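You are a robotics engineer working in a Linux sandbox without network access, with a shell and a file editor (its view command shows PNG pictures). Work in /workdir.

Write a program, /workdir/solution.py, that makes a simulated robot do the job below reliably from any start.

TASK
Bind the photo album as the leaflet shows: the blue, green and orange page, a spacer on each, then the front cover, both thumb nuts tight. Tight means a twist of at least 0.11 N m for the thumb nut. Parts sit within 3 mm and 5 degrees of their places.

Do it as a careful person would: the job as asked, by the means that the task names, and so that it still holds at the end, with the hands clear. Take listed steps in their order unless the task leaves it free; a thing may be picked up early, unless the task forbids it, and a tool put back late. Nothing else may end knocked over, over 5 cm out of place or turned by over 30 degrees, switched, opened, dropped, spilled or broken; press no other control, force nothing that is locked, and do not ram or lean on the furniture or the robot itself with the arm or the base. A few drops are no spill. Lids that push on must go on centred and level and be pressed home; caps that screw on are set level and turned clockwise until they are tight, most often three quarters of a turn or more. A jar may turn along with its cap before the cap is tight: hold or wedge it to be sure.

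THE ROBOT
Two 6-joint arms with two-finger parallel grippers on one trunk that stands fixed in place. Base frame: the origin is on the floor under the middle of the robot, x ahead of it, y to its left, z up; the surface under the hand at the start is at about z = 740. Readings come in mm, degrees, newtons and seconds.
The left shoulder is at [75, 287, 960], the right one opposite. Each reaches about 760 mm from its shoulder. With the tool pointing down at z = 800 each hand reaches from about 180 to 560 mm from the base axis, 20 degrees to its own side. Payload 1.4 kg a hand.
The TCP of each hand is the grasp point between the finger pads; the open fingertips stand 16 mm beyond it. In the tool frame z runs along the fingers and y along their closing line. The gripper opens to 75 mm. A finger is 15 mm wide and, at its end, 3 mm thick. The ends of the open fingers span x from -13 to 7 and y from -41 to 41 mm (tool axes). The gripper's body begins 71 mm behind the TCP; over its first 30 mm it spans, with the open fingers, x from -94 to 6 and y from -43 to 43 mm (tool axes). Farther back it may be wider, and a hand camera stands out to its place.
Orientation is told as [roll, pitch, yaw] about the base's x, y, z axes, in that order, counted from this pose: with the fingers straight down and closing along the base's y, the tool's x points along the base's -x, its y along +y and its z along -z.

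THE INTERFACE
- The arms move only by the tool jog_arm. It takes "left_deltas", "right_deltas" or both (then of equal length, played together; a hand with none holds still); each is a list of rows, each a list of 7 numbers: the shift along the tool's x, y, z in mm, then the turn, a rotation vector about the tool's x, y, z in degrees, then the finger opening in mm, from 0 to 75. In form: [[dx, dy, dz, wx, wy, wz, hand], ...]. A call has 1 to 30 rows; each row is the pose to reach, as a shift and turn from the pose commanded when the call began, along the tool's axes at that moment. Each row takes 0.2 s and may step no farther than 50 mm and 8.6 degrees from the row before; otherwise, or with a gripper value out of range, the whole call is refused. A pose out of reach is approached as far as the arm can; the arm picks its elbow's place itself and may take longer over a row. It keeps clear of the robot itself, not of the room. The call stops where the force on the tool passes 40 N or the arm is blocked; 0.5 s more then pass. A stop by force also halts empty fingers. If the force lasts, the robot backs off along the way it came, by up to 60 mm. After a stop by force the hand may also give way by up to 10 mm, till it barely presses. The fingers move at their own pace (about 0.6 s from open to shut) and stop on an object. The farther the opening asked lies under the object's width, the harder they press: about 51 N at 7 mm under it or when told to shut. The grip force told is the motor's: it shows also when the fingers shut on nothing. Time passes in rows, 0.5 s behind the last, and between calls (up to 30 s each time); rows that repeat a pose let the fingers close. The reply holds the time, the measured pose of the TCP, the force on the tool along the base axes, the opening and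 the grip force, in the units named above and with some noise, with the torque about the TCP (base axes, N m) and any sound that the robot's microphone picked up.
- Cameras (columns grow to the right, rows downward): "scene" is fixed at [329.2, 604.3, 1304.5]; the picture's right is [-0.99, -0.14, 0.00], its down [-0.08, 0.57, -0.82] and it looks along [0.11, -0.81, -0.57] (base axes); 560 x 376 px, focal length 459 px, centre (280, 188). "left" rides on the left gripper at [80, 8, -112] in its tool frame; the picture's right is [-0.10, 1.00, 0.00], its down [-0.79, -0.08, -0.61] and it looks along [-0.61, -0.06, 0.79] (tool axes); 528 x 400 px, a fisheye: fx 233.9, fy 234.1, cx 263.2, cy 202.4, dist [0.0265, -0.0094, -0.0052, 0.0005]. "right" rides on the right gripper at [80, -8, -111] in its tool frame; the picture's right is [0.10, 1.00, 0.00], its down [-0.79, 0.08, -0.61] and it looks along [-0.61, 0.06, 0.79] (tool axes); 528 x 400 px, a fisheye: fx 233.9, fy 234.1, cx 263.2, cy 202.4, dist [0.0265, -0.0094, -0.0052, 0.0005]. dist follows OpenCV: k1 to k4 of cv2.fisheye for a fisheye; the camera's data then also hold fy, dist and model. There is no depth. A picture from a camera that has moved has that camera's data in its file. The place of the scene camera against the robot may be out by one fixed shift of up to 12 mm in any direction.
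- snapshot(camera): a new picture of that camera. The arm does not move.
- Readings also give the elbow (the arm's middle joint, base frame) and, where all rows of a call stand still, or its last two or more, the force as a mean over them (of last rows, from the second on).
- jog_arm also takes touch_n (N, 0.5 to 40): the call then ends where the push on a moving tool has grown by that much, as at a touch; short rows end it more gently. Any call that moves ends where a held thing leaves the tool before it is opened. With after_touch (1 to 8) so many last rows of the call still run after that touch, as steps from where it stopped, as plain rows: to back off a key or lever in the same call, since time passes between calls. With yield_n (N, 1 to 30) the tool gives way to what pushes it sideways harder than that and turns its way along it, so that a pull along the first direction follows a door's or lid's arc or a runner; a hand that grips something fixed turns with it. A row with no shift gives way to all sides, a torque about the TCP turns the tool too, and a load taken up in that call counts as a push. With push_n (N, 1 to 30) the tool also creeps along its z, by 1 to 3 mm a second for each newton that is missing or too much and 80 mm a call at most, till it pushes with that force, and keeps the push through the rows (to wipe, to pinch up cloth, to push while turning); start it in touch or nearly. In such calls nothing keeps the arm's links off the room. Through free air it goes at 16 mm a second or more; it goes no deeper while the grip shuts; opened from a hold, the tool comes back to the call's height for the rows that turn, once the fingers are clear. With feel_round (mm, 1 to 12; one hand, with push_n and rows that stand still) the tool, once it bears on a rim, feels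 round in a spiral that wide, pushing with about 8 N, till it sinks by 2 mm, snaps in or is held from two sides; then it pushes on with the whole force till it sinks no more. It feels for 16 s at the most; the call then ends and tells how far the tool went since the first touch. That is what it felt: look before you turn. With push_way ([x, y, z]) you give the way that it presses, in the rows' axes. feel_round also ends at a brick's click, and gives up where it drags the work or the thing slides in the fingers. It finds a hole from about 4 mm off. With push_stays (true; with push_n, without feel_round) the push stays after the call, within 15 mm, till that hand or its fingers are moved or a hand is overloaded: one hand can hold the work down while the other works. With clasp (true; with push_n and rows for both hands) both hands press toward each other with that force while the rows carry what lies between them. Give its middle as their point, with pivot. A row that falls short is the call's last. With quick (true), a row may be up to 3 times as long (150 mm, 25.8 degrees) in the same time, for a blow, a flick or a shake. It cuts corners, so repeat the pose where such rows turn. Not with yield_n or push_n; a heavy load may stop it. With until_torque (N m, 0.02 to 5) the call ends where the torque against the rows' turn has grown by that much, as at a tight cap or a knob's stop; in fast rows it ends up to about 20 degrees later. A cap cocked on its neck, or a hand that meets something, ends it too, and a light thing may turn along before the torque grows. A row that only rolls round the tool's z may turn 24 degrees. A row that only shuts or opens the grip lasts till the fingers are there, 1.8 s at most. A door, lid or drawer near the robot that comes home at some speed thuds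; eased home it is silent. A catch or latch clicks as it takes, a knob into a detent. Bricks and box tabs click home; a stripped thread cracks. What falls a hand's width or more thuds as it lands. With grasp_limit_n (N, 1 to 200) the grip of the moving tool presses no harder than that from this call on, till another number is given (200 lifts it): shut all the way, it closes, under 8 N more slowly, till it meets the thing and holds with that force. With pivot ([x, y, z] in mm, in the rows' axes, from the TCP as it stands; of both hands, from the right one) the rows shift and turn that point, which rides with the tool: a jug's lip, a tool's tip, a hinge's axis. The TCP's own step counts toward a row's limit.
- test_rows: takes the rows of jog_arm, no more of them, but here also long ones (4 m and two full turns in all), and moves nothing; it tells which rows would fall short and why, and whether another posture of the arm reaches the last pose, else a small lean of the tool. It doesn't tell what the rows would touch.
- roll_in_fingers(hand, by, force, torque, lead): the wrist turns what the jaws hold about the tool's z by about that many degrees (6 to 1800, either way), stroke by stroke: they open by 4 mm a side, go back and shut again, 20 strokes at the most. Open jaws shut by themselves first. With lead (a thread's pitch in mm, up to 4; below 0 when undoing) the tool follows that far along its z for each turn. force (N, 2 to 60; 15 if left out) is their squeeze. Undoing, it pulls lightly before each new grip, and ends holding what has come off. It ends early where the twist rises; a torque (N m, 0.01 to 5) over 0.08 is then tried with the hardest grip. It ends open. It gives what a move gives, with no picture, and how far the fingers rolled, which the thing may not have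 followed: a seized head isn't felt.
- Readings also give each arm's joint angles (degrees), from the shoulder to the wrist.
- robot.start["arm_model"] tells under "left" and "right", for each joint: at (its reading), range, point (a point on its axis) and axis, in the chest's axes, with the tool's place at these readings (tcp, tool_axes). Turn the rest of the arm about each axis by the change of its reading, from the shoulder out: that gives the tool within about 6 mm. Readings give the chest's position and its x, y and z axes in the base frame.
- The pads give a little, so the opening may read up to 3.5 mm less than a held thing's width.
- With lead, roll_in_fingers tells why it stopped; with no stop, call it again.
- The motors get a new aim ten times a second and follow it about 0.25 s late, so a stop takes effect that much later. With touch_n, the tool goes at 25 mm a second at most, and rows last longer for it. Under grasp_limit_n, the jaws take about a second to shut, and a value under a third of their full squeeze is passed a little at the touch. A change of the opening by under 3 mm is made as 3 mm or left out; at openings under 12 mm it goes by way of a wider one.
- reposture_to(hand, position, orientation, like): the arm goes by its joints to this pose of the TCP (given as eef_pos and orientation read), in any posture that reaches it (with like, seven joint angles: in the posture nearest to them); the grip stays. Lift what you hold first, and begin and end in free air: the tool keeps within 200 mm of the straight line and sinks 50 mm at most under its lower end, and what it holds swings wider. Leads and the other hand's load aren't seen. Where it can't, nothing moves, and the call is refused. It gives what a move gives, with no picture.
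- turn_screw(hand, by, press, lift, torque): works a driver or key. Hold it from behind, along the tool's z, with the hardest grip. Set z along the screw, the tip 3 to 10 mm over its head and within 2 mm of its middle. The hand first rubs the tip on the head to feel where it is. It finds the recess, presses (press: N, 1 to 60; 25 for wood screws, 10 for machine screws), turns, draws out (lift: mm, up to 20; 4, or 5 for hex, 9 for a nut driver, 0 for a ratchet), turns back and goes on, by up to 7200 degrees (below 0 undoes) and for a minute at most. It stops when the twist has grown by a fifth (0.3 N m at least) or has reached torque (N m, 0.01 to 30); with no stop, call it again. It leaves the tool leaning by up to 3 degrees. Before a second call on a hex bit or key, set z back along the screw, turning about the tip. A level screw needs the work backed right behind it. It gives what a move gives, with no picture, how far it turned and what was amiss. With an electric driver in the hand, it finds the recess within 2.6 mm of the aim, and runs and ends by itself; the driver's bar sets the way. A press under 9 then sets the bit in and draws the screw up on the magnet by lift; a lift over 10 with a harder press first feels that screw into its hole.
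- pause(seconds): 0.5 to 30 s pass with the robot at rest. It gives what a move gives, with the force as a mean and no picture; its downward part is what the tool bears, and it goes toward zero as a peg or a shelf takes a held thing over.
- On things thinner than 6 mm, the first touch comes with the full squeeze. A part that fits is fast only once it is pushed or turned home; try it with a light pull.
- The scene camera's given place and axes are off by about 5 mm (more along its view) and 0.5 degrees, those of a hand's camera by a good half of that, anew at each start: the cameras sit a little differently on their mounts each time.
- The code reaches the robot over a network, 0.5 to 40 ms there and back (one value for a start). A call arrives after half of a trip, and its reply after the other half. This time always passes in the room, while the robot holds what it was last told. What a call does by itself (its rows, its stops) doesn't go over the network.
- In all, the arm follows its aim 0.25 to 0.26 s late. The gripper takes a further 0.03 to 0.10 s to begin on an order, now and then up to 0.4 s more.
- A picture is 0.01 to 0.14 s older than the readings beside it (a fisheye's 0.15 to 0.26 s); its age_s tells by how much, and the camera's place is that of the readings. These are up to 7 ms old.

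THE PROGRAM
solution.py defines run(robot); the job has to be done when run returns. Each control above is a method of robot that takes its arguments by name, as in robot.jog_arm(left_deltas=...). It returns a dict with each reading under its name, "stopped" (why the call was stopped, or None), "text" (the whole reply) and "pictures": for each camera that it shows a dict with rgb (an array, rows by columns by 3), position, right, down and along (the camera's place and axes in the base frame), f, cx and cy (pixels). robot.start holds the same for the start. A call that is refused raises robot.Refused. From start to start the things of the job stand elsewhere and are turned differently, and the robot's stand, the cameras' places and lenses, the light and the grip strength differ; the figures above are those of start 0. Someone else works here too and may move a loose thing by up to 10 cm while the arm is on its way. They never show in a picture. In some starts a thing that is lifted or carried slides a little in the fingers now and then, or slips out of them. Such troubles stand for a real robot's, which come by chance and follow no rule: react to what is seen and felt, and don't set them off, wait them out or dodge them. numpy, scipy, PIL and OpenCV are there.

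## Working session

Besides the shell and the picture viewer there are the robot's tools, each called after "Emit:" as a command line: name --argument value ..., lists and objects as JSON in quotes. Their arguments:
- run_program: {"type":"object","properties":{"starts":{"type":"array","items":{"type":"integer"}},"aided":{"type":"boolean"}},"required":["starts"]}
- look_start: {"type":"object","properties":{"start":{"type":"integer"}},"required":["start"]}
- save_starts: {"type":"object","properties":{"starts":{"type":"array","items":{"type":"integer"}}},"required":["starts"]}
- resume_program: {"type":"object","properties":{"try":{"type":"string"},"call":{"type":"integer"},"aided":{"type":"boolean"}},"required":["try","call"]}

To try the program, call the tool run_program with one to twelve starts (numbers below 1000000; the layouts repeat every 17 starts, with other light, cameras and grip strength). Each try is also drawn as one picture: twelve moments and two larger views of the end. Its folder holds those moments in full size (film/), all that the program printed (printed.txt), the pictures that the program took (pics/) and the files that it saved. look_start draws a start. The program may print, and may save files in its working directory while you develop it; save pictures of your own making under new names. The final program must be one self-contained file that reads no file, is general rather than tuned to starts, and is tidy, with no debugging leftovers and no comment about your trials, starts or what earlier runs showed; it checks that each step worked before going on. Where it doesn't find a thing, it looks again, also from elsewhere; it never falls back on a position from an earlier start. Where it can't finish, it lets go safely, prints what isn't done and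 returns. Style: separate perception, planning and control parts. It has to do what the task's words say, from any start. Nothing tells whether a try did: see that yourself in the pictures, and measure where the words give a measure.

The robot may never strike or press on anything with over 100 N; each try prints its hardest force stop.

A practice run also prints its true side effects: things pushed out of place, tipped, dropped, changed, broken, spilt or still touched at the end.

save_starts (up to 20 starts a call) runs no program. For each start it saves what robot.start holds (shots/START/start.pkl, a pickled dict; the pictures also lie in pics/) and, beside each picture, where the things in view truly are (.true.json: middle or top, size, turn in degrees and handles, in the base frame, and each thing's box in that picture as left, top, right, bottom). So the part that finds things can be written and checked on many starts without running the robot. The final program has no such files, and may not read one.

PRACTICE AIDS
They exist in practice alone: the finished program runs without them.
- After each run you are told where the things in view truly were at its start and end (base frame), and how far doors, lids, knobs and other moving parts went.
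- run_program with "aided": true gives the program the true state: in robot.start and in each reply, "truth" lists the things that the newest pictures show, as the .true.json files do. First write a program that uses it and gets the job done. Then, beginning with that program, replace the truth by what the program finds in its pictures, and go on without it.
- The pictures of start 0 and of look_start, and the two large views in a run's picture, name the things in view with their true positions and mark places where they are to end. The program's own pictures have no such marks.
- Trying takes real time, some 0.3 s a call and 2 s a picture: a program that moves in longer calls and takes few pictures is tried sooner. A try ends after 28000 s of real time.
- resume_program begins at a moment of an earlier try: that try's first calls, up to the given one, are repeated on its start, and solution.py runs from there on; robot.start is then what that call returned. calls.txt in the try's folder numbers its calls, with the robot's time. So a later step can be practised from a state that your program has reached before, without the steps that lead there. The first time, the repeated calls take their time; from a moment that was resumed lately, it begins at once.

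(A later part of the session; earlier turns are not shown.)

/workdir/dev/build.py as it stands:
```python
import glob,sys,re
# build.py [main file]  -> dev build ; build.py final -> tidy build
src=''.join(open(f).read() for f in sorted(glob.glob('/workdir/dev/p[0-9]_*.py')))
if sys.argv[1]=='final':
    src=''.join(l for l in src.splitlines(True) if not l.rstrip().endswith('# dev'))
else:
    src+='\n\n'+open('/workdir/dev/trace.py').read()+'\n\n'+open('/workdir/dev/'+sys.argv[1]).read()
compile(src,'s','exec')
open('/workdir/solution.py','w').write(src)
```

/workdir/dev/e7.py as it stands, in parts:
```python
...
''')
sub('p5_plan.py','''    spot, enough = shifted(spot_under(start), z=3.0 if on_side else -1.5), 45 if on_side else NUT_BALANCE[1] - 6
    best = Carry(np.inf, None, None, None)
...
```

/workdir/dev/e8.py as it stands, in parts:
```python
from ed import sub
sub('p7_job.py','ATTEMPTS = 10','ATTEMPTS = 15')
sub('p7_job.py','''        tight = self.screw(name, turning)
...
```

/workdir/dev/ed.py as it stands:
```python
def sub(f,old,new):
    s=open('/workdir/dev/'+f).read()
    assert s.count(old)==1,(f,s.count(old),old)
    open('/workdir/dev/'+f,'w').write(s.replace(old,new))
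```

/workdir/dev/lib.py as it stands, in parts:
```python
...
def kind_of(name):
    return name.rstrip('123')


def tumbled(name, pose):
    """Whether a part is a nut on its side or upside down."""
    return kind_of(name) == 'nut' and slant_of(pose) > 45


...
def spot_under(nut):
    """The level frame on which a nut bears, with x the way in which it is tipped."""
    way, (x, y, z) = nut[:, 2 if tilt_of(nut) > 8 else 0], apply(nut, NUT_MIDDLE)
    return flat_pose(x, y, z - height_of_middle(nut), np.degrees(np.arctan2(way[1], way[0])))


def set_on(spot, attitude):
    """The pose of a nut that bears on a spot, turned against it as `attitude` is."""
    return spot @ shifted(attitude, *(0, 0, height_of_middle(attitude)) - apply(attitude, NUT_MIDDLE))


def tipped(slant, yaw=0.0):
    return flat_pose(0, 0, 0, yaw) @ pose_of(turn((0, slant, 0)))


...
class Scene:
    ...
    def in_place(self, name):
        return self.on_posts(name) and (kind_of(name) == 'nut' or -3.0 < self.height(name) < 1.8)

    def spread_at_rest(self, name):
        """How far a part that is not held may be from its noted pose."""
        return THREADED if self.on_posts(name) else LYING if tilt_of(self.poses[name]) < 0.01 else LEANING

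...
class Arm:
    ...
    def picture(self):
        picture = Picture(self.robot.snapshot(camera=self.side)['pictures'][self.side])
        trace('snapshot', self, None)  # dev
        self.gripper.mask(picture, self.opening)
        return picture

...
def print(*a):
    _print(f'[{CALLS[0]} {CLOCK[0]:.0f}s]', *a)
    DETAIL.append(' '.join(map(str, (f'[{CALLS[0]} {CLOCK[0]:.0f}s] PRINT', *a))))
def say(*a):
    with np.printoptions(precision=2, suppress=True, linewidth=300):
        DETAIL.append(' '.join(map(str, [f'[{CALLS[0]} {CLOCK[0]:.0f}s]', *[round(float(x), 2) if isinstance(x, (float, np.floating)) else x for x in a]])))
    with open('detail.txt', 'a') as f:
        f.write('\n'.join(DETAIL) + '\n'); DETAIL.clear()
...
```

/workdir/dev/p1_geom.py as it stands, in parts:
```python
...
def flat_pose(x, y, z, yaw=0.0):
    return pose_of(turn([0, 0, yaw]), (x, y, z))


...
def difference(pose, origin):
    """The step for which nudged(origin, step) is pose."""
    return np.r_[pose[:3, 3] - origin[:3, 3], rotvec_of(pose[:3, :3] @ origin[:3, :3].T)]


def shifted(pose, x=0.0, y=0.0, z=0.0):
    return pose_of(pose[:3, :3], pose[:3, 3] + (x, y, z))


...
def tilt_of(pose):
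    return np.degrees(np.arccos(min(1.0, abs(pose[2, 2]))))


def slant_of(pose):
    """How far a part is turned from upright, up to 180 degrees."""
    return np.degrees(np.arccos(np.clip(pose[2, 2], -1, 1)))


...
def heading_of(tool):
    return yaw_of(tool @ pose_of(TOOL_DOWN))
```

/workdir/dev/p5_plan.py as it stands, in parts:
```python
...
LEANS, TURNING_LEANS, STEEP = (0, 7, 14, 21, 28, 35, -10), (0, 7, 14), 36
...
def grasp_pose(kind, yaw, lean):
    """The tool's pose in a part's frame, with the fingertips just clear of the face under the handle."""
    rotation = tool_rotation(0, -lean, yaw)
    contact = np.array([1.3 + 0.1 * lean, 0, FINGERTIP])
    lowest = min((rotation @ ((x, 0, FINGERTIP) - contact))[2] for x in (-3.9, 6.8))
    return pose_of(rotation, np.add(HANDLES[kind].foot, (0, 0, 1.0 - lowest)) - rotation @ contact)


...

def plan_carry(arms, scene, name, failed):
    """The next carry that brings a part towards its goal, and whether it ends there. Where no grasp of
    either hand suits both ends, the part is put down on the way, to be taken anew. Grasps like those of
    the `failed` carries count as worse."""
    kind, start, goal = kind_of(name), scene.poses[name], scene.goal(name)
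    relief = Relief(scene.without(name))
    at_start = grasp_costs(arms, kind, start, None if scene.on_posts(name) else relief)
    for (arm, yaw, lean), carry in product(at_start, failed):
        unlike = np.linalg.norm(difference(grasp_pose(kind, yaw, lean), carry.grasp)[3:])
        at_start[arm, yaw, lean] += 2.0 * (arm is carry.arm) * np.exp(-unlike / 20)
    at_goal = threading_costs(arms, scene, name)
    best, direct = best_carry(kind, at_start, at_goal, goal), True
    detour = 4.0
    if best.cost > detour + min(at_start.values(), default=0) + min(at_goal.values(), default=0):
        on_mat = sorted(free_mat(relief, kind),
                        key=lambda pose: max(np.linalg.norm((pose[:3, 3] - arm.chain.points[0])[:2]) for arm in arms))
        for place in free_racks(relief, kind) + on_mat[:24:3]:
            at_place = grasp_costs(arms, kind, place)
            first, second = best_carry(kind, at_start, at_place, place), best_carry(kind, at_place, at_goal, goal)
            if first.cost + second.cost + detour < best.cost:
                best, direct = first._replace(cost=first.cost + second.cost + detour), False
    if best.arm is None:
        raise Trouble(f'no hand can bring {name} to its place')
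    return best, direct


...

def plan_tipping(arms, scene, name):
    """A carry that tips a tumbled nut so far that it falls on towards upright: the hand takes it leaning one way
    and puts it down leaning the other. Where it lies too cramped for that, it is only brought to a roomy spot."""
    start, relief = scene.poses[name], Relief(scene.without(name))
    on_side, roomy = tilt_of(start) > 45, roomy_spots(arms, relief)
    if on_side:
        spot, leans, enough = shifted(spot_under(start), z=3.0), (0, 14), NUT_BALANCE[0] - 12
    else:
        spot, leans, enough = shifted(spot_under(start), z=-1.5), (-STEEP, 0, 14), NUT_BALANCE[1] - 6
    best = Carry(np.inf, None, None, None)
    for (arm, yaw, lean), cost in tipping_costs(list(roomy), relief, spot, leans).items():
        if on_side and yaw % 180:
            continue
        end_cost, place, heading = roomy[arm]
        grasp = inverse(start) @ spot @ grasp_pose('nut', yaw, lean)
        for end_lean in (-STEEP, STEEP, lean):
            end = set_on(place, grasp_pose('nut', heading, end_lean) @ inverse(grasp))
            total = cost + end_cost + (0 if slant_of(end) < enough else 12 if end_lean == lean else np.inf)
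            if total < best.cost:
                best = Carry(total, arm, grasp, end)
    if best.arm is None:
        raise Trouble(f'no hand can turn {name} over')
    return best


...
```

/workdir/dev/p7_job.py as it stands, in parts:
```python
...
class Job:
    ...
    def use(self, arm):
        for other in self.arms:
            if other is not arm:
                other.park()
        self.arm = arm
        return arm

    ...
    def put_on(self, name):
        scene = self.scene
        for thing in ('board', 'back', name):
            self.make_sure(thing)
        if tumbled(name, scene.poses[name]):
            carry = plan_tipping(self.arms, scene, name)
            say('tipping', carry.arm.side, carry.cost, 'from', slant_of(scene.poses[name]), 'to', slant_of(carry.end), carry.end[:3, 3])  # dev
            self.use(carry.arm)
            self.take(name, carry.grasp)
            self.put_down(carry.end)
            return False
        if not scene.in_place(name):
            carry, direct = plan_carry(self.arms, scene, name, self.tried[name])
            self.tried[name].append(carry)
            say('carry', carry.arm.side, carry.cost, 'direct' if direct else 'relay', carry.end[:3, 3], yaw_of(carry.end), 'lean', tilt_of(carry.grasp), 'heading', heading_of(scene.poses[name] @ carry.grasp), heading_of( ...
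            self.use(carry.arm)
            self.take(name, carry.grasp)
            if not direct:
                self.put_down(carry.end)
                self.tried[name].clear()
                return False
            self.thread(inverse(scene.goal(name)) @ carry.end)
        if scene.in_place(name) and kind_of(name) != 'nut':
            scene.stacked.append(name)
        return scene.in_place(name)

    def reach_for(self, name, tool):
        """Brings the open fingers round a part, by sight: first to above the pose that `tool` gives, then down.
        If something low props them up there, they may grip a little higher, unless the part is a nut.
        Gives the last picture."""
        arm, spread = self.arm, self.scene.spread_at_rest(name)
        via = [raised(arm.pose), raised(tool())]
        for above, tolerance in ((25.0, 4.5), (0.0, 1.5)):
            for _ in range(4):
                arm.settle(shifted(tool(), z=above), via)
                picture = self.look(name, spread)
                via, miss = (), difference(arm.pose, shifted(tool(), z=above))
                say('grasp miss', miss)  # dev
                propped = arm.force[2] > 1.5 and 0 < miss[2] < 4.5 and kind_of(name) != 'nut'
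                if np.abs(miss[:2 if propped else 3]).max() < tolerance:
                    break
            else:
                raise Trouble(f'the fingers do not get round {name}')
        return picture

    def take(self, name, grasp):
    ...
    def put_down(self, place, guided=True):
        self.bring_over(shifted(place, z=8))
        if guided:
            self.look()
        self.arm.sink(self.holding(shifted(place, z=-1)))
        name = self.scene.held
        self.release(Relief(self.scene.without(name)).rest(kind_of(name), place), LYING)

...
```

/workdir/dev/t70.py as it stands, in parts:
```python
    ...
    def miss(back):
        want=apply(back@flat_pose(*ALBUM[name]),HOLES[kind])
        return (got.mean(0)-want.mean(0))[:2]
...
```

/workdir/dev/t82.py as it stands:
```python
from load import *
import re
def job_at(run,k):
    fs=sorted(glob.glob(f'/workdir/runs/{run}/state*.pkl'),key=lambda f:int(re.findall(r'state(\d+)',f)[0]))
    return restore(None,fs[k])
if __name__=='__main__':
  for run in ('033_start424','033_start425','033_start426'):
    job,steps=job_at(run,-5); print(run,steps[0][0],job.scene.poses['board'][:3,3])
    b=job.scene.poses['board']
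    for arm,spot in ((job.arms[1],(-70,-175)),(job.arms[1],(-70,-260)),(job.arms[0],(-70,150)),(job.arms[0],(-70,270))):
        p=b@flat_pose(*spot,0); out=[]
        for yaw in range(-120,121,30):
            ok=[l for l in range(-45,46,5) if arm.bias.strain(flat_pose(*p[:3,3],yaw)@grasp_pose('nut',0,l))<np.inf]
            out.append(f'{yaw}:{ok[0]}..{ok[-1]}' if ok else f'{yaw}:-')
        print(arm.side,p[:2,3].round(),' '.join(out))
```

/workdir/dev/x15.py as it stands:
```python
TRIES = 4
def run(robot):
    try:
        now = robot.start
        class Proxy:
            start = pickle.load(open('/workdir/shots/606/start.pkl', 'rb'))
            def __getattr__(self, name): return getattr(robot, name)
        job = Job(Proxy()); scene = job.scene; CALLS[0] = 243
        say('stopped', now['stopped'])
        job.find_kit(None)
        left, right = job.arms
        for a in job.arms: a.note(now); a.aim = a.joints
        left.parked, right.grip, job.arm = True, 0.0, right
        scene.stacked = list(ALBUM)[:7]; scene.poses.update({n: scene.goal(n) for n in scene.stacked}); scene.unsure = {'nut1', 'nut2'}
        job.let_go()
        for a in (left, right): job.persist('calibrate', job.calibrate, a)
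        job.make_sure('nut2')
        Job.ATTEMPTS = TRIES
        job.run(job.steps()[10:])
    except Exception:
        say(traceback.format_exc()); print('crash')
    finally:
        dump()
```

```bash
awk -F'[][ ]' '$2>=268 && $2<=307' /workdir/runs/041_start606/detail.txt | grep -v candidate | cut -c1-190
```

```text
[269 561s]   look r cam [-0.8  0.8  2.3  0.2 -0.5  0.2] room 1063 0.58
[269 561s] found nut2 [ 393.86 -338.55  749.  ] -1.27 0.0 moved [ 14.03 -13.45   0.     0.    -0.    -0.  ]
[269 561s] ===== put on nut1
[271 574s]   look r cam [-0.8 -0.3  0.6  0.  -0.1 -0.3] room 841 0.62
[271 574s] found nut1 [ 330.71 -337.9   749.  ] -1.27 0.0 moved [ 10.86 -14.14   0.    -0.    -0.     0.  ]
[271 574s] carry right 0.64 direct [329.79  35.1  793.  ] 28.73 lean 7.0 heading -1.27 28.73
[272 590s]     settled [ 0.09  0.02  0.48 -0.33  0.05  0.18] sag [ 0.04  0.01  0.19 -0.13  0.02  0.07] [-0.6  0.2  0. ]
[273 590s]   look r cam [ 0.3 -0.5 -0.9  0.2  0.3  0.3] room 672 0.49 | nut1 [-0.5 -0.4 -0.   0.   0.  -0. ] [50.    0.6   0.98  0.86] 
[273 590s] grasp miss [-1.8   1.29 -2.9   0.19  0.43  0.17]
[274 593s]     settled [ 0.17 -0.    0.02  0.12  0.25  0.22] sag [ 0.1   0.01  0.2  -0.08  0.12  0.16] [-0.6 -0.2  1. ]
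[275 593s]   look r cam [ 0.3 -0.1 -0.3  0.1  0.1 -0. ] room 563 0.46 | nut1 [-0.2 -0.1 -0.  -0.   0.  -0. ] [49.    0.54  0.98  0.83] 
[275 593s] grasp miss [-0.21  0.5  -0.39 -0.09  0.25 -0.11]
[275 593s] way up (np.float64(179.99999692167535), np.float64(178.73256493967295)) noted 0.0 -1.27
[275 593s] PRINT Trying to put on nut1: nut1 lies another way up
[278 600s] ===== put on nut1
[278 600s] tipping right 14.42 from 180.0 to 108.0 [ 416.11 -268.02  762.22]
[280 617s]     settled [-0.13  0.16  0.15 -0.12 -0.08 -0.09] sag [ 0.05  0.07  0.26 -0.13  0.09  0.12] [ 0.4  1.2 -0.8]
[281 617s]   look r cam [ 0.8  0.7 -1.6  0.3  0.1 -0.3] room 324 0.54 | nut1 [-0.1 -0.1 -0.  -0.  -0.  -0. ] [39.    0.78  0.98  0.9 ] 
[281 617s] grasp miss [-0.43  0.76 -2.79  0.34  0.33 -0.39]
[282 620s]     settled [ 0.18 -0.21 -0.26  0.71 -0.01  0.09] sag [ 0.2  -0.09  0.05  0.43  0.08  0.19] [-1.2  1.1  1.9]
[283 620s]   look r cam [-0.6 -0.  -0.3 -0.2 -0.2  0.2] room 309 0.55 | nut1 [-0.   0.1 -0.   0.  -0.   0. ] [38.    0.81  0.98  0.8 ] 
[283 620s] grasp miss [ 0.07  0.42  1.69 -0.26  0.    0.3 ]
[284 624s]     settled [-0.02 -0.37  0.14  0.29 -0.07  0.  ] sag [ 0.19 -0.24  0.1   0.55  0.05  0.2 ] [-1.2  1.3  2.6]
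[285 624s]   look r cam [-0.6  1.2  0.1 -0.3 -0.1  0. ] room 303 0.55 | nut1 [-0.2  0.  -0.  -0.  -0.   0. ] [36.    0.83  0.98  0.8 ] 
[285 624s] grasp miss [-0.9   0.25  1.71 -0.28  0.   -0.02]
[286 627s]     settled [ 0.11 -0.25  0.16  0.29  0.24  0.06] sag [ 0.23 -0.34  0.17  0.66  0.15  0.22] [-1.6  2.4  4.1]
[287 627s]   look r cam [ 0.  -0.4  0.1  0.1  0.1 -0.1] room 305 0.55 | nut1 [-0.   0.1 -0.  -0.  -0.   0. ] [36.    0.84  0.98  0.8 ] 
[287 627s] grasp miss [-1.08 -0.53  1.87 -0.19  0.2   0.04]
[288 630s]     settled [-0.05 -0.08 -0.24  0.55  0.23  0.02] sag [ 0.21 -0.38  0.07  0.88  0.24  0.23] [-1.7  1.5  3.8]
[289 630s]   look r cam [-0.2 -0.1 -0.1 -0.  -0.  -0. ] room 302 0.55 | nut1 [-0.1 -0.  -0.  -0.  -0.  -0. ] [38.    0.85  0.98  0.8 ] 
[289 630s] grasp miss [ 0.37 -0.63  1.67 -0.3   0.08 -0.03]
[289 630s] PRINT Trying to put on nut1: the fingers do not get round nut1
[292 636s] ===== put on nut1
[292 636s] tipping right 14.42 from 180.0 to 108.0 [ 416.11 -268.02  762.22]
[293 650s]     settled [-0.32  0.69  0.37 -1.41 -0.29 -0.49] sag [-0.04  0.17  0.37 -0.24  0.01 -0.16] [0.6 0.1 0.3]
[294 650s]   look r cam [ 0.4 -0.3 -0.1  0.2  0.  -0.1] room 327 0.55 | nut1 [ 0.   0.1 -0.  -0.  -0.  -0. ] [37.    0.84  0.98  0.91] 
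[294 650s] grasp miss [ 0.04 -0.97 -5.79  0.6   0.09 -0.04]
[295 654s]     settled [ 0.15 -0.25  0.06 -0.09 -0.23  0.01] sag [ 0.02  0.07  0.4  -0.28 -0.09 -0.16] [-0.3  0.1 -0.2]
[296 654s]   look r cam [ 0.4 -0.4  0.2  0.1  0.   0. ] room 330 0.55 | nut1 [ 0.  -0.2 -0.  -0.  -0.  -0. ] [36.    0.82  0.98  0.88] 
[296 654s] grasp miss [ 0.59  1.37  0.57  0.4  -0.15  0.12]
[297 657s]     settled [ 0.11 -0.27 -0.41  0.43 -0.01  0.1 ] sag [ 0.06 -0.03  0.23 -0.11 -0.09 -0.12] [-0.6  1.1  2. ]
[298 657s]   look r cam [-0.3  0.5 -0.2 -0.1 -0.1  0.1] room 322 0.55 | nut1 [ 0.1  0.3 -0.   0.  -0.   0. ] [41.    0.87  0.98  0.81] 
[298 657s] grasp miss [ 2.06  1.27  1.94 -0.03 -0.38  0.08]
[299 661s] PRINT Trying to put on nut1: the right hand has come down on something
[302 665s] ===== put on nut1
[302 665s] tipping right 14.42 from 180.0 to 108.0 [ 416.11 -268.02  762.22]
[303 680s]     settled [-0.13  0.26  0.17 -0.02 -0.13 -0.1 ] sag [-0.05  0.1   0.07 -0.01 -0.05 -0.04] [-0.8  0.2 -0.7]
[304 680s]   look r cam [-0.2 -0.3  0.3  0.1 -0.   0. ] room 319 0.54 | nut1 [-0.  -0.4 -0.  -0.  -0.  -0. ] [36.    0.86  0.98  0.9 ] 
[304 680s] grasp miss [-1.91 -0.77 -1.38  0.07  0.44 -0.08]
[305 683s]     settled [ 0.07 -0.23  0.05  0.49  0.26  0.13] sag [-0.02  0.01  0.09  0.19  0.05  0.01] [-2.1  0.1  2.7]
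[306 683s]   look r cam [ 0.3  0.2 -0.2 -0.1  0.  -0.1] room 300 0.56 | nut1 [ 0.   0.3 -0.   0.  -0.   0. ] [37.    0.87  0.98  0.81] 
[306 683s] grasp miss [-0.7  -0.62  1.89 -0.41  0.18 -0.02]
[307 686s] PRINT Trying to put on nut1: the right hand has come down on something
```

```bash
cd /workdir/dev; cat > e10.py <<'EOF'
from ed import sub
sub('p5_plan.py','''def plan_carry(arms, scene, name, failed):
    """The next carry that brings a part towards its goal, and whether it ends there. Where no grasp of
    either hand suits both ends, the part is put down on the way, to be taken anew. Grasps like those of
    the `failed` carries count as worse."""
''','''def times_failed(arm, grasp, failed):
    """How many of the `failed` carries were made with this grasp; one with a like grasp counts in part."""
    return sum(np.exp(-np.linalg.norm(difference(grasp, carry.grasp)[3:]) / 20) for carry in failed if carry.arm is arm)


def plan_carry(arms, scene, name, failed):
    """The next carry that brings a part towards its goal, and whether it ends there. Where no grasp of
    either hand suits both ends, the part is put down on the way, to be taken anew."""
''')
sub('p5_plan.py','''    for (arm, yaw, lean), carry in product(at_start, failed):
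        unlike = np.linalg.norm(difference(grasp_pose(kind, yaw, lean), carry.grasp)[3:])
        at_start[arm, yaw, lean] += 2.0 * (arm is carry.arm) * np.exp(-unlike / 20)
''','''    for arm, yaw, lean in at_start:
        at_start[arm, yaw, lean] += 2 * times_failed(arm, grasp_pose(kind, yaw, lean), failed)
''')
sub('p5_plan.py','def plan_tipping(arms, scene, name):','def plan_tipping(arms, scene, name, failed):')
sub('p5_plan.py','shifted(spot_under(start), z=-1.5), (-STEEP, 0, 14)','shifted(spot_under(start), z=0.5), (-STEEP, 0, 14)')
sub('p5_plan.py','''        for end_lean in (-STEEP, STEEP, lean):
''','''        cost += end_cost + 8 * times_failed(arm, grasp, failed)
        for end_lean in (-STEEP, STEEP, lean):
''')
sub('p5_plan.py','total = cost + end_cost + (0 if','total = cost + (0 if')
sub('p7_job.py','''        if tumbled(name, scene.poses[name]):
            carry = plan_tipping(self.arms, scene, name)
            say('tipping', carry.arm.side, carry.cost, 'from', slant_of(scene.poses[name]), 'to', slant_of(carry.end), carry.end[:3, 3])  # dev
            self.use(carry.arm)
            self.take(name, carry.grasp)
            self.put_down(carry.end)
            return False
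        if not scene.in_place(name):
            carry, direct = plan_carry(self.arms, scene, name, self.tried[name])
''','''        if not scene.in_place(name):
            if tumbled(name, scene.poses[name]):
                carry, direct = plan_tipping(self.arms, scene, name, self.tried[name]), False
                say('tipping', carry.arm.side, carry.cost, 'from', slant_of(scene.poses[name]), 'to', slant_of(carry.end), carry.end[:3, 3])  # dev
            else:
                carry, direct = plan_carry(self.arms, scene, name, self.tried[name])
''')
sub('p7_job.py','''        If something low props them up there, they may grip a little higher, unless the part is a nut.
        Gives the last picture."""
        arm, spread = self.arm, self.scene.spread_at_rest(name)
''','''        If something low props them up there, they may grip a little higher, unless the part is an upright nut.
        Gives the last picture."""
        arm, spread = self.arm, self.scene.spread_at_rest(name)
        leeway = 4.5 if kind_of(name) != 'nut' else 3.0 if tumbled(name, self.scene.poses[name]) else 0.0
''')
sub('p7_job.py',"propped = arm.force[2] > 1.5 and 0 < miss[2] < 4.5 and kind_of(name) != 'nut'","propped = arm.force[2] > 1.5 and 0 < miss[2] < leeway")
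EOF
python e10.py; sed -i 's/^TRIES = 4/TRIES = 15/' x15.py; python build.py x15.py
export OMP_NUM_THREADS=1 OPENBLAS_NUM_THREADS=1
cat > t94.py <<'EOF'
from t82 import *
job,steps=job_at('033_start424',-6); sc=job.scene
b=sc.poses['board']
for (x,y,yaw,sl) in ((-105,-298,0,180),(-20,-120,40,90)):
    sc.poses['nut1']=set_on(b@flat_pose(x,y,0,yaw),tipped(sl)); failed=[]
    for k in range(5):
        c=plan_tipping(job.arms,sc,'nut1',failed); failed.append(c); T0=sc.poses['nut1']@c.grasp
        print((x,y,yaw,sl),c.arm.side,round(c.cost,1),'T0',T0[:3,3],round(tilt_of(T0)),round(heading_of(T0)),'slant',round(slant_of(c.end)))
EOF
python t94.py
```

```text
[202 0s] (-105, -298, 0, 180) right 13.6 T0 [ 256.98 -274.54  766.91] 36 58 slant 108
[202 0s] (-105, -298, 0, 180) right 14.9 T0 [ 249.68 -274.25  766.91] 36 118 slant 108
[202 0s] (-105, -298, 0, 180) right 15.9 T0 [ 259.55 -277.32  766.91] 36 28 slant 108
[202 0s] (-105, -298, 0, 180) right 17.7 T0 [ 253.37 -273.42  766.91] 36 88 slant 108
[202 0s] (-105, -298, 0, 180) right 22.2 T0 [ 254.18 -281.42  767.6 ] 0 -32 slant 180
[202 0s] (-20, -120, 40, 90) right 9.9 T0 [ 346.05 -105.41  770.1 ] 0 38 slant 54
[202 0s] (-20, -120, 40, 90) left 13.7 T0 [ 346.05 -105.41  770.1 ] 0 38 slant 54
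[202 0s] (-20, -120, 40, 90) left 16.3 T0 [ 345.94 -105.5   771.28] 14 -142 slant 40
[202 0s] (-20, -120, 40, 90) right 17.9 T0 [ 346.05 -105.41  770.1 ] 0 38 slant 54
[202 0s] (-20, -120, 40, 90) left 21.7 T0 [ 346.05 -105.41  770.1 ] 0 38 slant 54
```

Emit:
resume_program --try "039_start606" --call 243

```text
start 606: the program ran to its end; ended at 999 s after 199 calls; force stops 0; side effects: none; picture: runs/042_start606/film.png
truly, at the start (base frame, mm): album page middle [512.0, -20.0, 762.0], turned -90.0 degrees; album spacer middle [364.0, -155.0, 753.0], turned -90.0 degrees; album page middle [512.0, 185.0, 762.0], turned -90.0 degrees; album spacer middle [364.0, -205.0, 753.0], turned -90.0 degrees; album page middle [362.0, 185.0, 762.0], turned -90.0 degrees; album spacer middle [364.0, -255.0, 753.0], turned -90.0 degrees; front cover middle [512.0, -210.0, 763.0], turned -90.0 degrees; thumb nut middle [314.0, -332.0, 755.0], turned -165.0 degrees; thumb nut middle [403.0, -328.0, 755.0], turned -172.0 degrees; back cover middle [364.0, -20.0, 775.0], turned -90.0 degrees; photo album project board middle [434.0, -30.0, 748.0], turned -90.0 degrees; photo album leaflet middle [735.0, -22.0, 873.0], turned -89.0 degrees
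truly, at the end (base frame, mm): album page middle [363.0, -20.0, 759.0], turned -91.0 degrees; album spacer middle [365.0, 44.0, 760.0], turned -90.0 degrees; album page middle [364.0, -19.0, 771.0], turned -91.0 degrees; album spacer middle [365.0, 45.0, 772.0], turned -91.0 degrees; album page middle [363.0, -19.0, 783.0], turned -91.0 degrees; front cover middle [364.0, -20.0, 796.0], turned -91.0 degrees; thumb nut middle [332.0, 45.0, 799.0], turned 31.0 degrees; thumb nut middle [398.0, 44.0, 799.0], turned 180.0 degrees; yellow rainbow t-shirt middle [544.0, -549.0, 773.0], its own corners (two of the hem, then the upper outer ends) [[478.0, -552.0, 741.0], [534.0, -554.0, 741.0], [572.0, -648.0, 741.0], [486.0, -471.0, 746.0]], the middle of its top edge [627.0, -555.0, 742.0], 20% lying open; back cover middle [364.0, -20.0, 775.0], turned -91.0 degrees
[279 620s] Trying to put on nut1: the right arm stopped in row 17 (right hand): the held thing left the tool; the commanded pose is now the measured one
[442 999s] The album is bound.
```

```bash
cd /workdir/runs; grep -h "way up\|found nut\|PRINT\|tipping\|carry\|closed\|\] tight\|\] nut \|placed\|TUG" 042_start606/detail.txt | cut -c1-170; echo; awk -F'[][ ]' '$2>=269 && $2<=279' 042_start606/detail.txt | grep -v candidate | cut -c1-190; grep snapshot 042_start606/calls.txt | awk '$1>265 && $1<300{printf "%s ",$1}'
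```

```text
[269 561s] found nut2 [ 393.56 -338.51  749.  ] -1.27 0.0 moved [ 13.72 -13.41   0.     0.    -0.    -0.  ]
[271 576s] found nut1 [ 309.74 -338.27  759.  ] 36.86 90.0 moved [-10.11 -14.5   10.   -31.72  86.09  33.62]
[271 576s] tipping right 10.64 from 90.0 to 54.0 [ 416.13 -266.95  755.33]
[271 576s] carry right 10.64 relay [ 416.13 -266.95  755.33] 88.73 lean 90.0 heading 41.72 88.73
[275 609s] way up (np.float64(90.00000329183395), np.float64(33.42945095555306)) noted 90.0 34.24
[276 613s] closed 17.6
[279 620s] PRINT Trying to put on nut1: the right arm stopped in row 17 (right hand): the held thing left the tool; the commanded pose is now the measured one
[284 630s] found nut1 [ 435.29 -300.84  749.  ] -1.27 0.0 moved [ 10.74 -33.03 -38.52  42.27 -42.65 -81.73]
[284 630s] carry right 0.66 direct [329.79  35.1  793.  ] 28.73 lean 7.0 heading -1.27 28.73
[288 652s] way up (np.float64(6.037091348628668e-06), np.float64(-1.26743510371619)) noted 0.0 -1.27
[289 656s] closed 18.5
[303 685s] placed [-0.03 -0.08  3.95]
[352 805s] tight [0.01 0.03] [-0.08  0.    0.08  0.24  0.16  0.21  0.39]
[355 808s] nut True 2100.98 [0.03 0.06 0.03]
[355 808s] carry right 1.62 direct [395.91  33.66 793.  ] 28.68 lean 14.0 heading -1.27 28.68
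[364 830s] way up (np.float64(2.091309789151873e-06), np.float64(-1.2674351089300369)) noted 0.0 -1.27
[365 835s] closed 18.5
[378 862s] placed [0.04 0.01 5.03]
[424 971s] tight [0.   0.02] [0.13 0.13 0.18 0.23]
[427 974s] nut True 2111.64 [ 0.02 -0.07  1.53]
[438 992s] tight [0.02 0.01] [0.15 0.16 0.33 0.33]
[441 995s] nut True 2100.98 [0.02 0.06 0.7 ]
[442 999s] PRINT The album is bound.

[269 561s]   look r cam [-0.5  0.9  2.3  0.4 -0.4  0.1] room 1045 0.58
[269 561s] found nut2 [ 393.56 -338.51  749.  ] -1.27 0.0 moved [ 13.72 -13.41   0.     0.    -0.    -0.  ]
[269 561s] ===== put on nut1
[271 576s]   look r cam [-0.8 -0.4  0.1 -0.  -0.1  0.1] room 848 0.61
[271 576s] found nut1 [ 309.74 -338.27  759.  ] 36.86 90.0 moved [-10.11 -14.5   10.   -31.72  86.09  33.62]
[271 576s] tipping right 10.64 from 90.0 to 54.0 [ 416.13 -266.95  755.33]
[271 576s] carry right 10.64 relay [ 416.13 -266.95  755.33] 88.73 lean 90.0 heading 41.72 88.73
[272 605s]     settled [-0.04 -0.35 -0.09  0.32 -0.14 -0.11] sag [-0.02 -0.14 -0.04  0.13 -0.06 -0.04] [-0.4  0.1  0. ]
[273 605s]   look r cam [ 0.7  0.7 -0.8 -0.   0.1  0. ] room 291 0.73 | nut1 [ 0.   0.5  0.   0.  -0.  -5.3] [90.    0.58  0.98  0.88] 
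[273 605s] grasp miss [ 0.39  0.85  0.99  0.11 -0.05  5.37]
[274 609s]     settled [ 0.13 -0.23  0.05  0.06  0.15  0.16] sag [ 0.03 -0.23 -0.01  0.15  0.    0.02] [0.  0.6 0.4]
[275 609s]   look r cam [-0.8 -0.8  0.3 -0.   0.  -0. ] room 349 0.76 | nut1 [ 0.1  0.5 -0.  -0.   0.  -2.2] [80.    0.67  0.97  0.89] 
[275 609s] grasp miss [-1.   -0.79  1.28 -0.19 -0.11  2.12]
[275 609s] way up (np.float64(90.00000329183395), np.float64(33.42945095555306)) noted 90.0 34.24
[276 613s] closed 17.6
[277 613s]   look r cam [ 0.   0.2  0.1 -0.1 -0.   0. ] room 345 0.72
[279 620s] STOP stopped in row 17 (right hand): the held thing left the tool; the commanded pose is now the measured one [ 423.88 -268.63  801.2 ]
[279 620s] PRINT Trying to put on nut1: the right arm stopped in row 17 (right hand): the held thing left the tool; the commanded pose is now the measured one
266 267 269 271 273 275 277 284 286 288 290 293 295 297 299 
```

```bash
cd /workdir/dev; sed -i "s/CALLS\[0\] = 243/CALLS[0] = 246/; s/left.parked, right.grip, job.arm = True, 0.0, right/left.parked, right.grip, job.arm = True, 75.0, right/; s/^        job.let_go()$//; s/say('stopped', now\['stopped'\])//" x15.py; python build.py x15.py; grep -n "let_go\|246\|75.0" x15.py
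```

```text
8:        job = Job(Proxy()); scene = job.scene; CALLS[0] = 246
13:        left.parked, right.grip, job.arm = True, 75.0, right
```

Emit:
resume_program --try "039_start606" --call 246

```text
start 606: the program ran to its end; ended at 963 s after 189 calls; force stops 0; side effects: none; picture: runs/043_start606/film.png
truly, at the start (base frame, mm): album page middle [512.0, -20.0, 762.0], turned -90.0 degrees; album spacer middle [364.0, -155.0, 753.0], turned -90.0 degrees; album page middle [512.0, 185.0, 762.0], turned -90.0 degrees; album spacer middle [364.0, -205.0, 753.0], turned -90.0 degrees; album page middle [362.0, 185.0, 762.0], turned -90.0 degrees; album spacer middle [364.0, -255.0, 753.0], turned -90.0 degrees; front cover middle [512.0, -210.0, 763.0], turned -90.0 degrees; thumb nut middle [314.0, -332.0, 755.0], turned -165.0 degrees; thumb nut middle [403.0, -328.0, 755.0], turned -172.0 degrees; back cover middle [364.0, -20.0, 775.0], turned -90.0 degrees; photo album project board middle [434.0, -30.0, 748.0], turned -90.0 degrees; photo album leaflet middle [735.0, -22.0, 873.0], turned -89.0 degrees
truly, at the end (base frame, mm): album page middle [364.0, -21.0, 759.0], turned -91.0 degrees; album spacer middle [365.0, 43.0, 760.0], turned -90.0 degrees; album page middle [365.0, -20.0, 771.0], turned -91.0 degrees; album spacer middle [365.0, 44.0, 772.0], turned -91.0 degrees; album page middle [364.0, -20.0, 783.0], turned -91.0 degrees; album spacer middle [365.0, 43.0, 784.0], turned -90.0 degrees; front cover middle [365.0, -21.0, 796.0], turned -90.0 degrees; thumb nut middle [332.0, 44.0, 799.0], turned -178.0 degrees; thumb nut middle [398.0, 43.0, 799.0], turned -168.0 degrees; yellow rainbow t-shirt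 middle [544.0, -549.0, 773.0], its own corners (two of the hem, then the upper outer ends) [[478.0, -552.0, 741.0], [534.0, -554.0, 741.0], [572.0, -648.0, 741.0], [486.0, -471.0, 746.0]], the middle of its top edge [627.0, -555.0, 742.0], 20% lying open; back cover middle [364.0, -20.0, 775.0], turned -91.0 degrees
[435 963s] The album is bound.
```

```bash
cd /workdir/runs; grep -h "way up\|found nut\|PRINT\|tipping\|carry\|closed\|\] tight\|\] nut \|placed\|TUG" 043_start606/detail.txt | cut -c1-170; grep snapshot 043_start606/calls.txt | awk '$1>245 && $1<300{printf "%s ",$1}'; sed -n '240,248p' 043_start606/calls.txt | tr '\n' ';'
```

```text
[270 563s] found nut2 [ 393.8  -338.95  749.  ] -1.27 0.0 moved [ 13.96 -13.86   0.    -0.    -0.     0.  ]
[272 578s] found nut1 [ 304.65 -341.15  749.  ] -1.27 0.0 moved [-15.2  -17.38  -0.     0.     0.    -0.  ]
[272 578s] carry right 0.63 direct [329.79  35.1  793.  ] 28.73 lean 7.0 heading -1.27 28.73
[276 600s] way up (np.float64(4.597711793052988e-06), np.float64(-1.2674351070547174)) noted 0.0 -1.27
[277 605s] closed 17.6
[295 643s] placed [0.1  0.07 4.1 ]
[347 768s] tight [0.01 0.01] [0.1  0.1  0.15 0.17 0.21 0.25]
[350 771s] nut True 2090.64 [0.02 0.08 0.15]
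[350 771s] carry right 1.61 direct [395.78  33.64 793.  ] 28.73 lean 14.0 heading -1.27 28.73
[359 794s] way up (np.float64(6.9360898910140305e-06), np.float64(-1.2674351119500984)) noted 0.0 -1.27
[360 798s] closed 18.7
[375 829s] placed [ 0.   -0.02  5.06]
[419 937s] tight [-0.01 -0.06] [0.3  0.18]
[422 940s] nut True 2113.27 [ 0.04 -0.08  1.26]
[431 956s] tight [0.02 0.04] [0.2  0.29]
[434 958s] nut True 2090.64 [0.04 0.   1.34]
[435 963s] PRINT The album is bound.
249 252 254 256 257 260 263 265 267 268 270 272 274 276 278 281 283 285 287 289 291 295 299 240 518.6 s snapshot;241 522.6 s jog_arm;242 522.6 s snapshot;243 525.6 s jog_arm;244 526.5 s jog_arm;245 527.4 s jog_arm;246 529.6 s jog_arm;247 534.5 s jog_arm;248 538.9 s jog_arm;
```

```bash
cd /workdir; mkdir -p dev/old/v27_untested; cp dev/p[0-9]_*.py dev/old/v27_untested/; cp dev/old/v26/solution_final.py solution.py; cmp solution.py runs/039_start600/solution.py && cmp solution.py runs/039_start611/solution.py && echo "identical to the file run on 600-611"; python -B -c "import solution; print('imports', callable(solution.run))"; grep -c "pickle\|open(\|# dev\|truth" solution.py; for s in $(seq 600 611); do echo "$s slips=$(grep -c 'held thing left' runs/039_start$s/printed.txt) $(tail -1 runs/039_start$s/printed.txt | cut -c1-40)"; done
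```

```text
identical to the file run on 600-611
imports True
0
600 slips=0 The album is bound.
601 slips=0 The album is bound.
602 slips=0 The album is bound.
603 slips=2 The album is bound.
604 slips=3 The album is bound.
605 slips=0 The album is bound.
606 slips=3 Not done: put on nut1, tighten nut1, put
607 slips=1 The album is bound.
608 slips=0 The album is bound.
609 slips=0 The album is bound.
610 slips=1 The album is bound.
611 slips=0 The album is bound.
```

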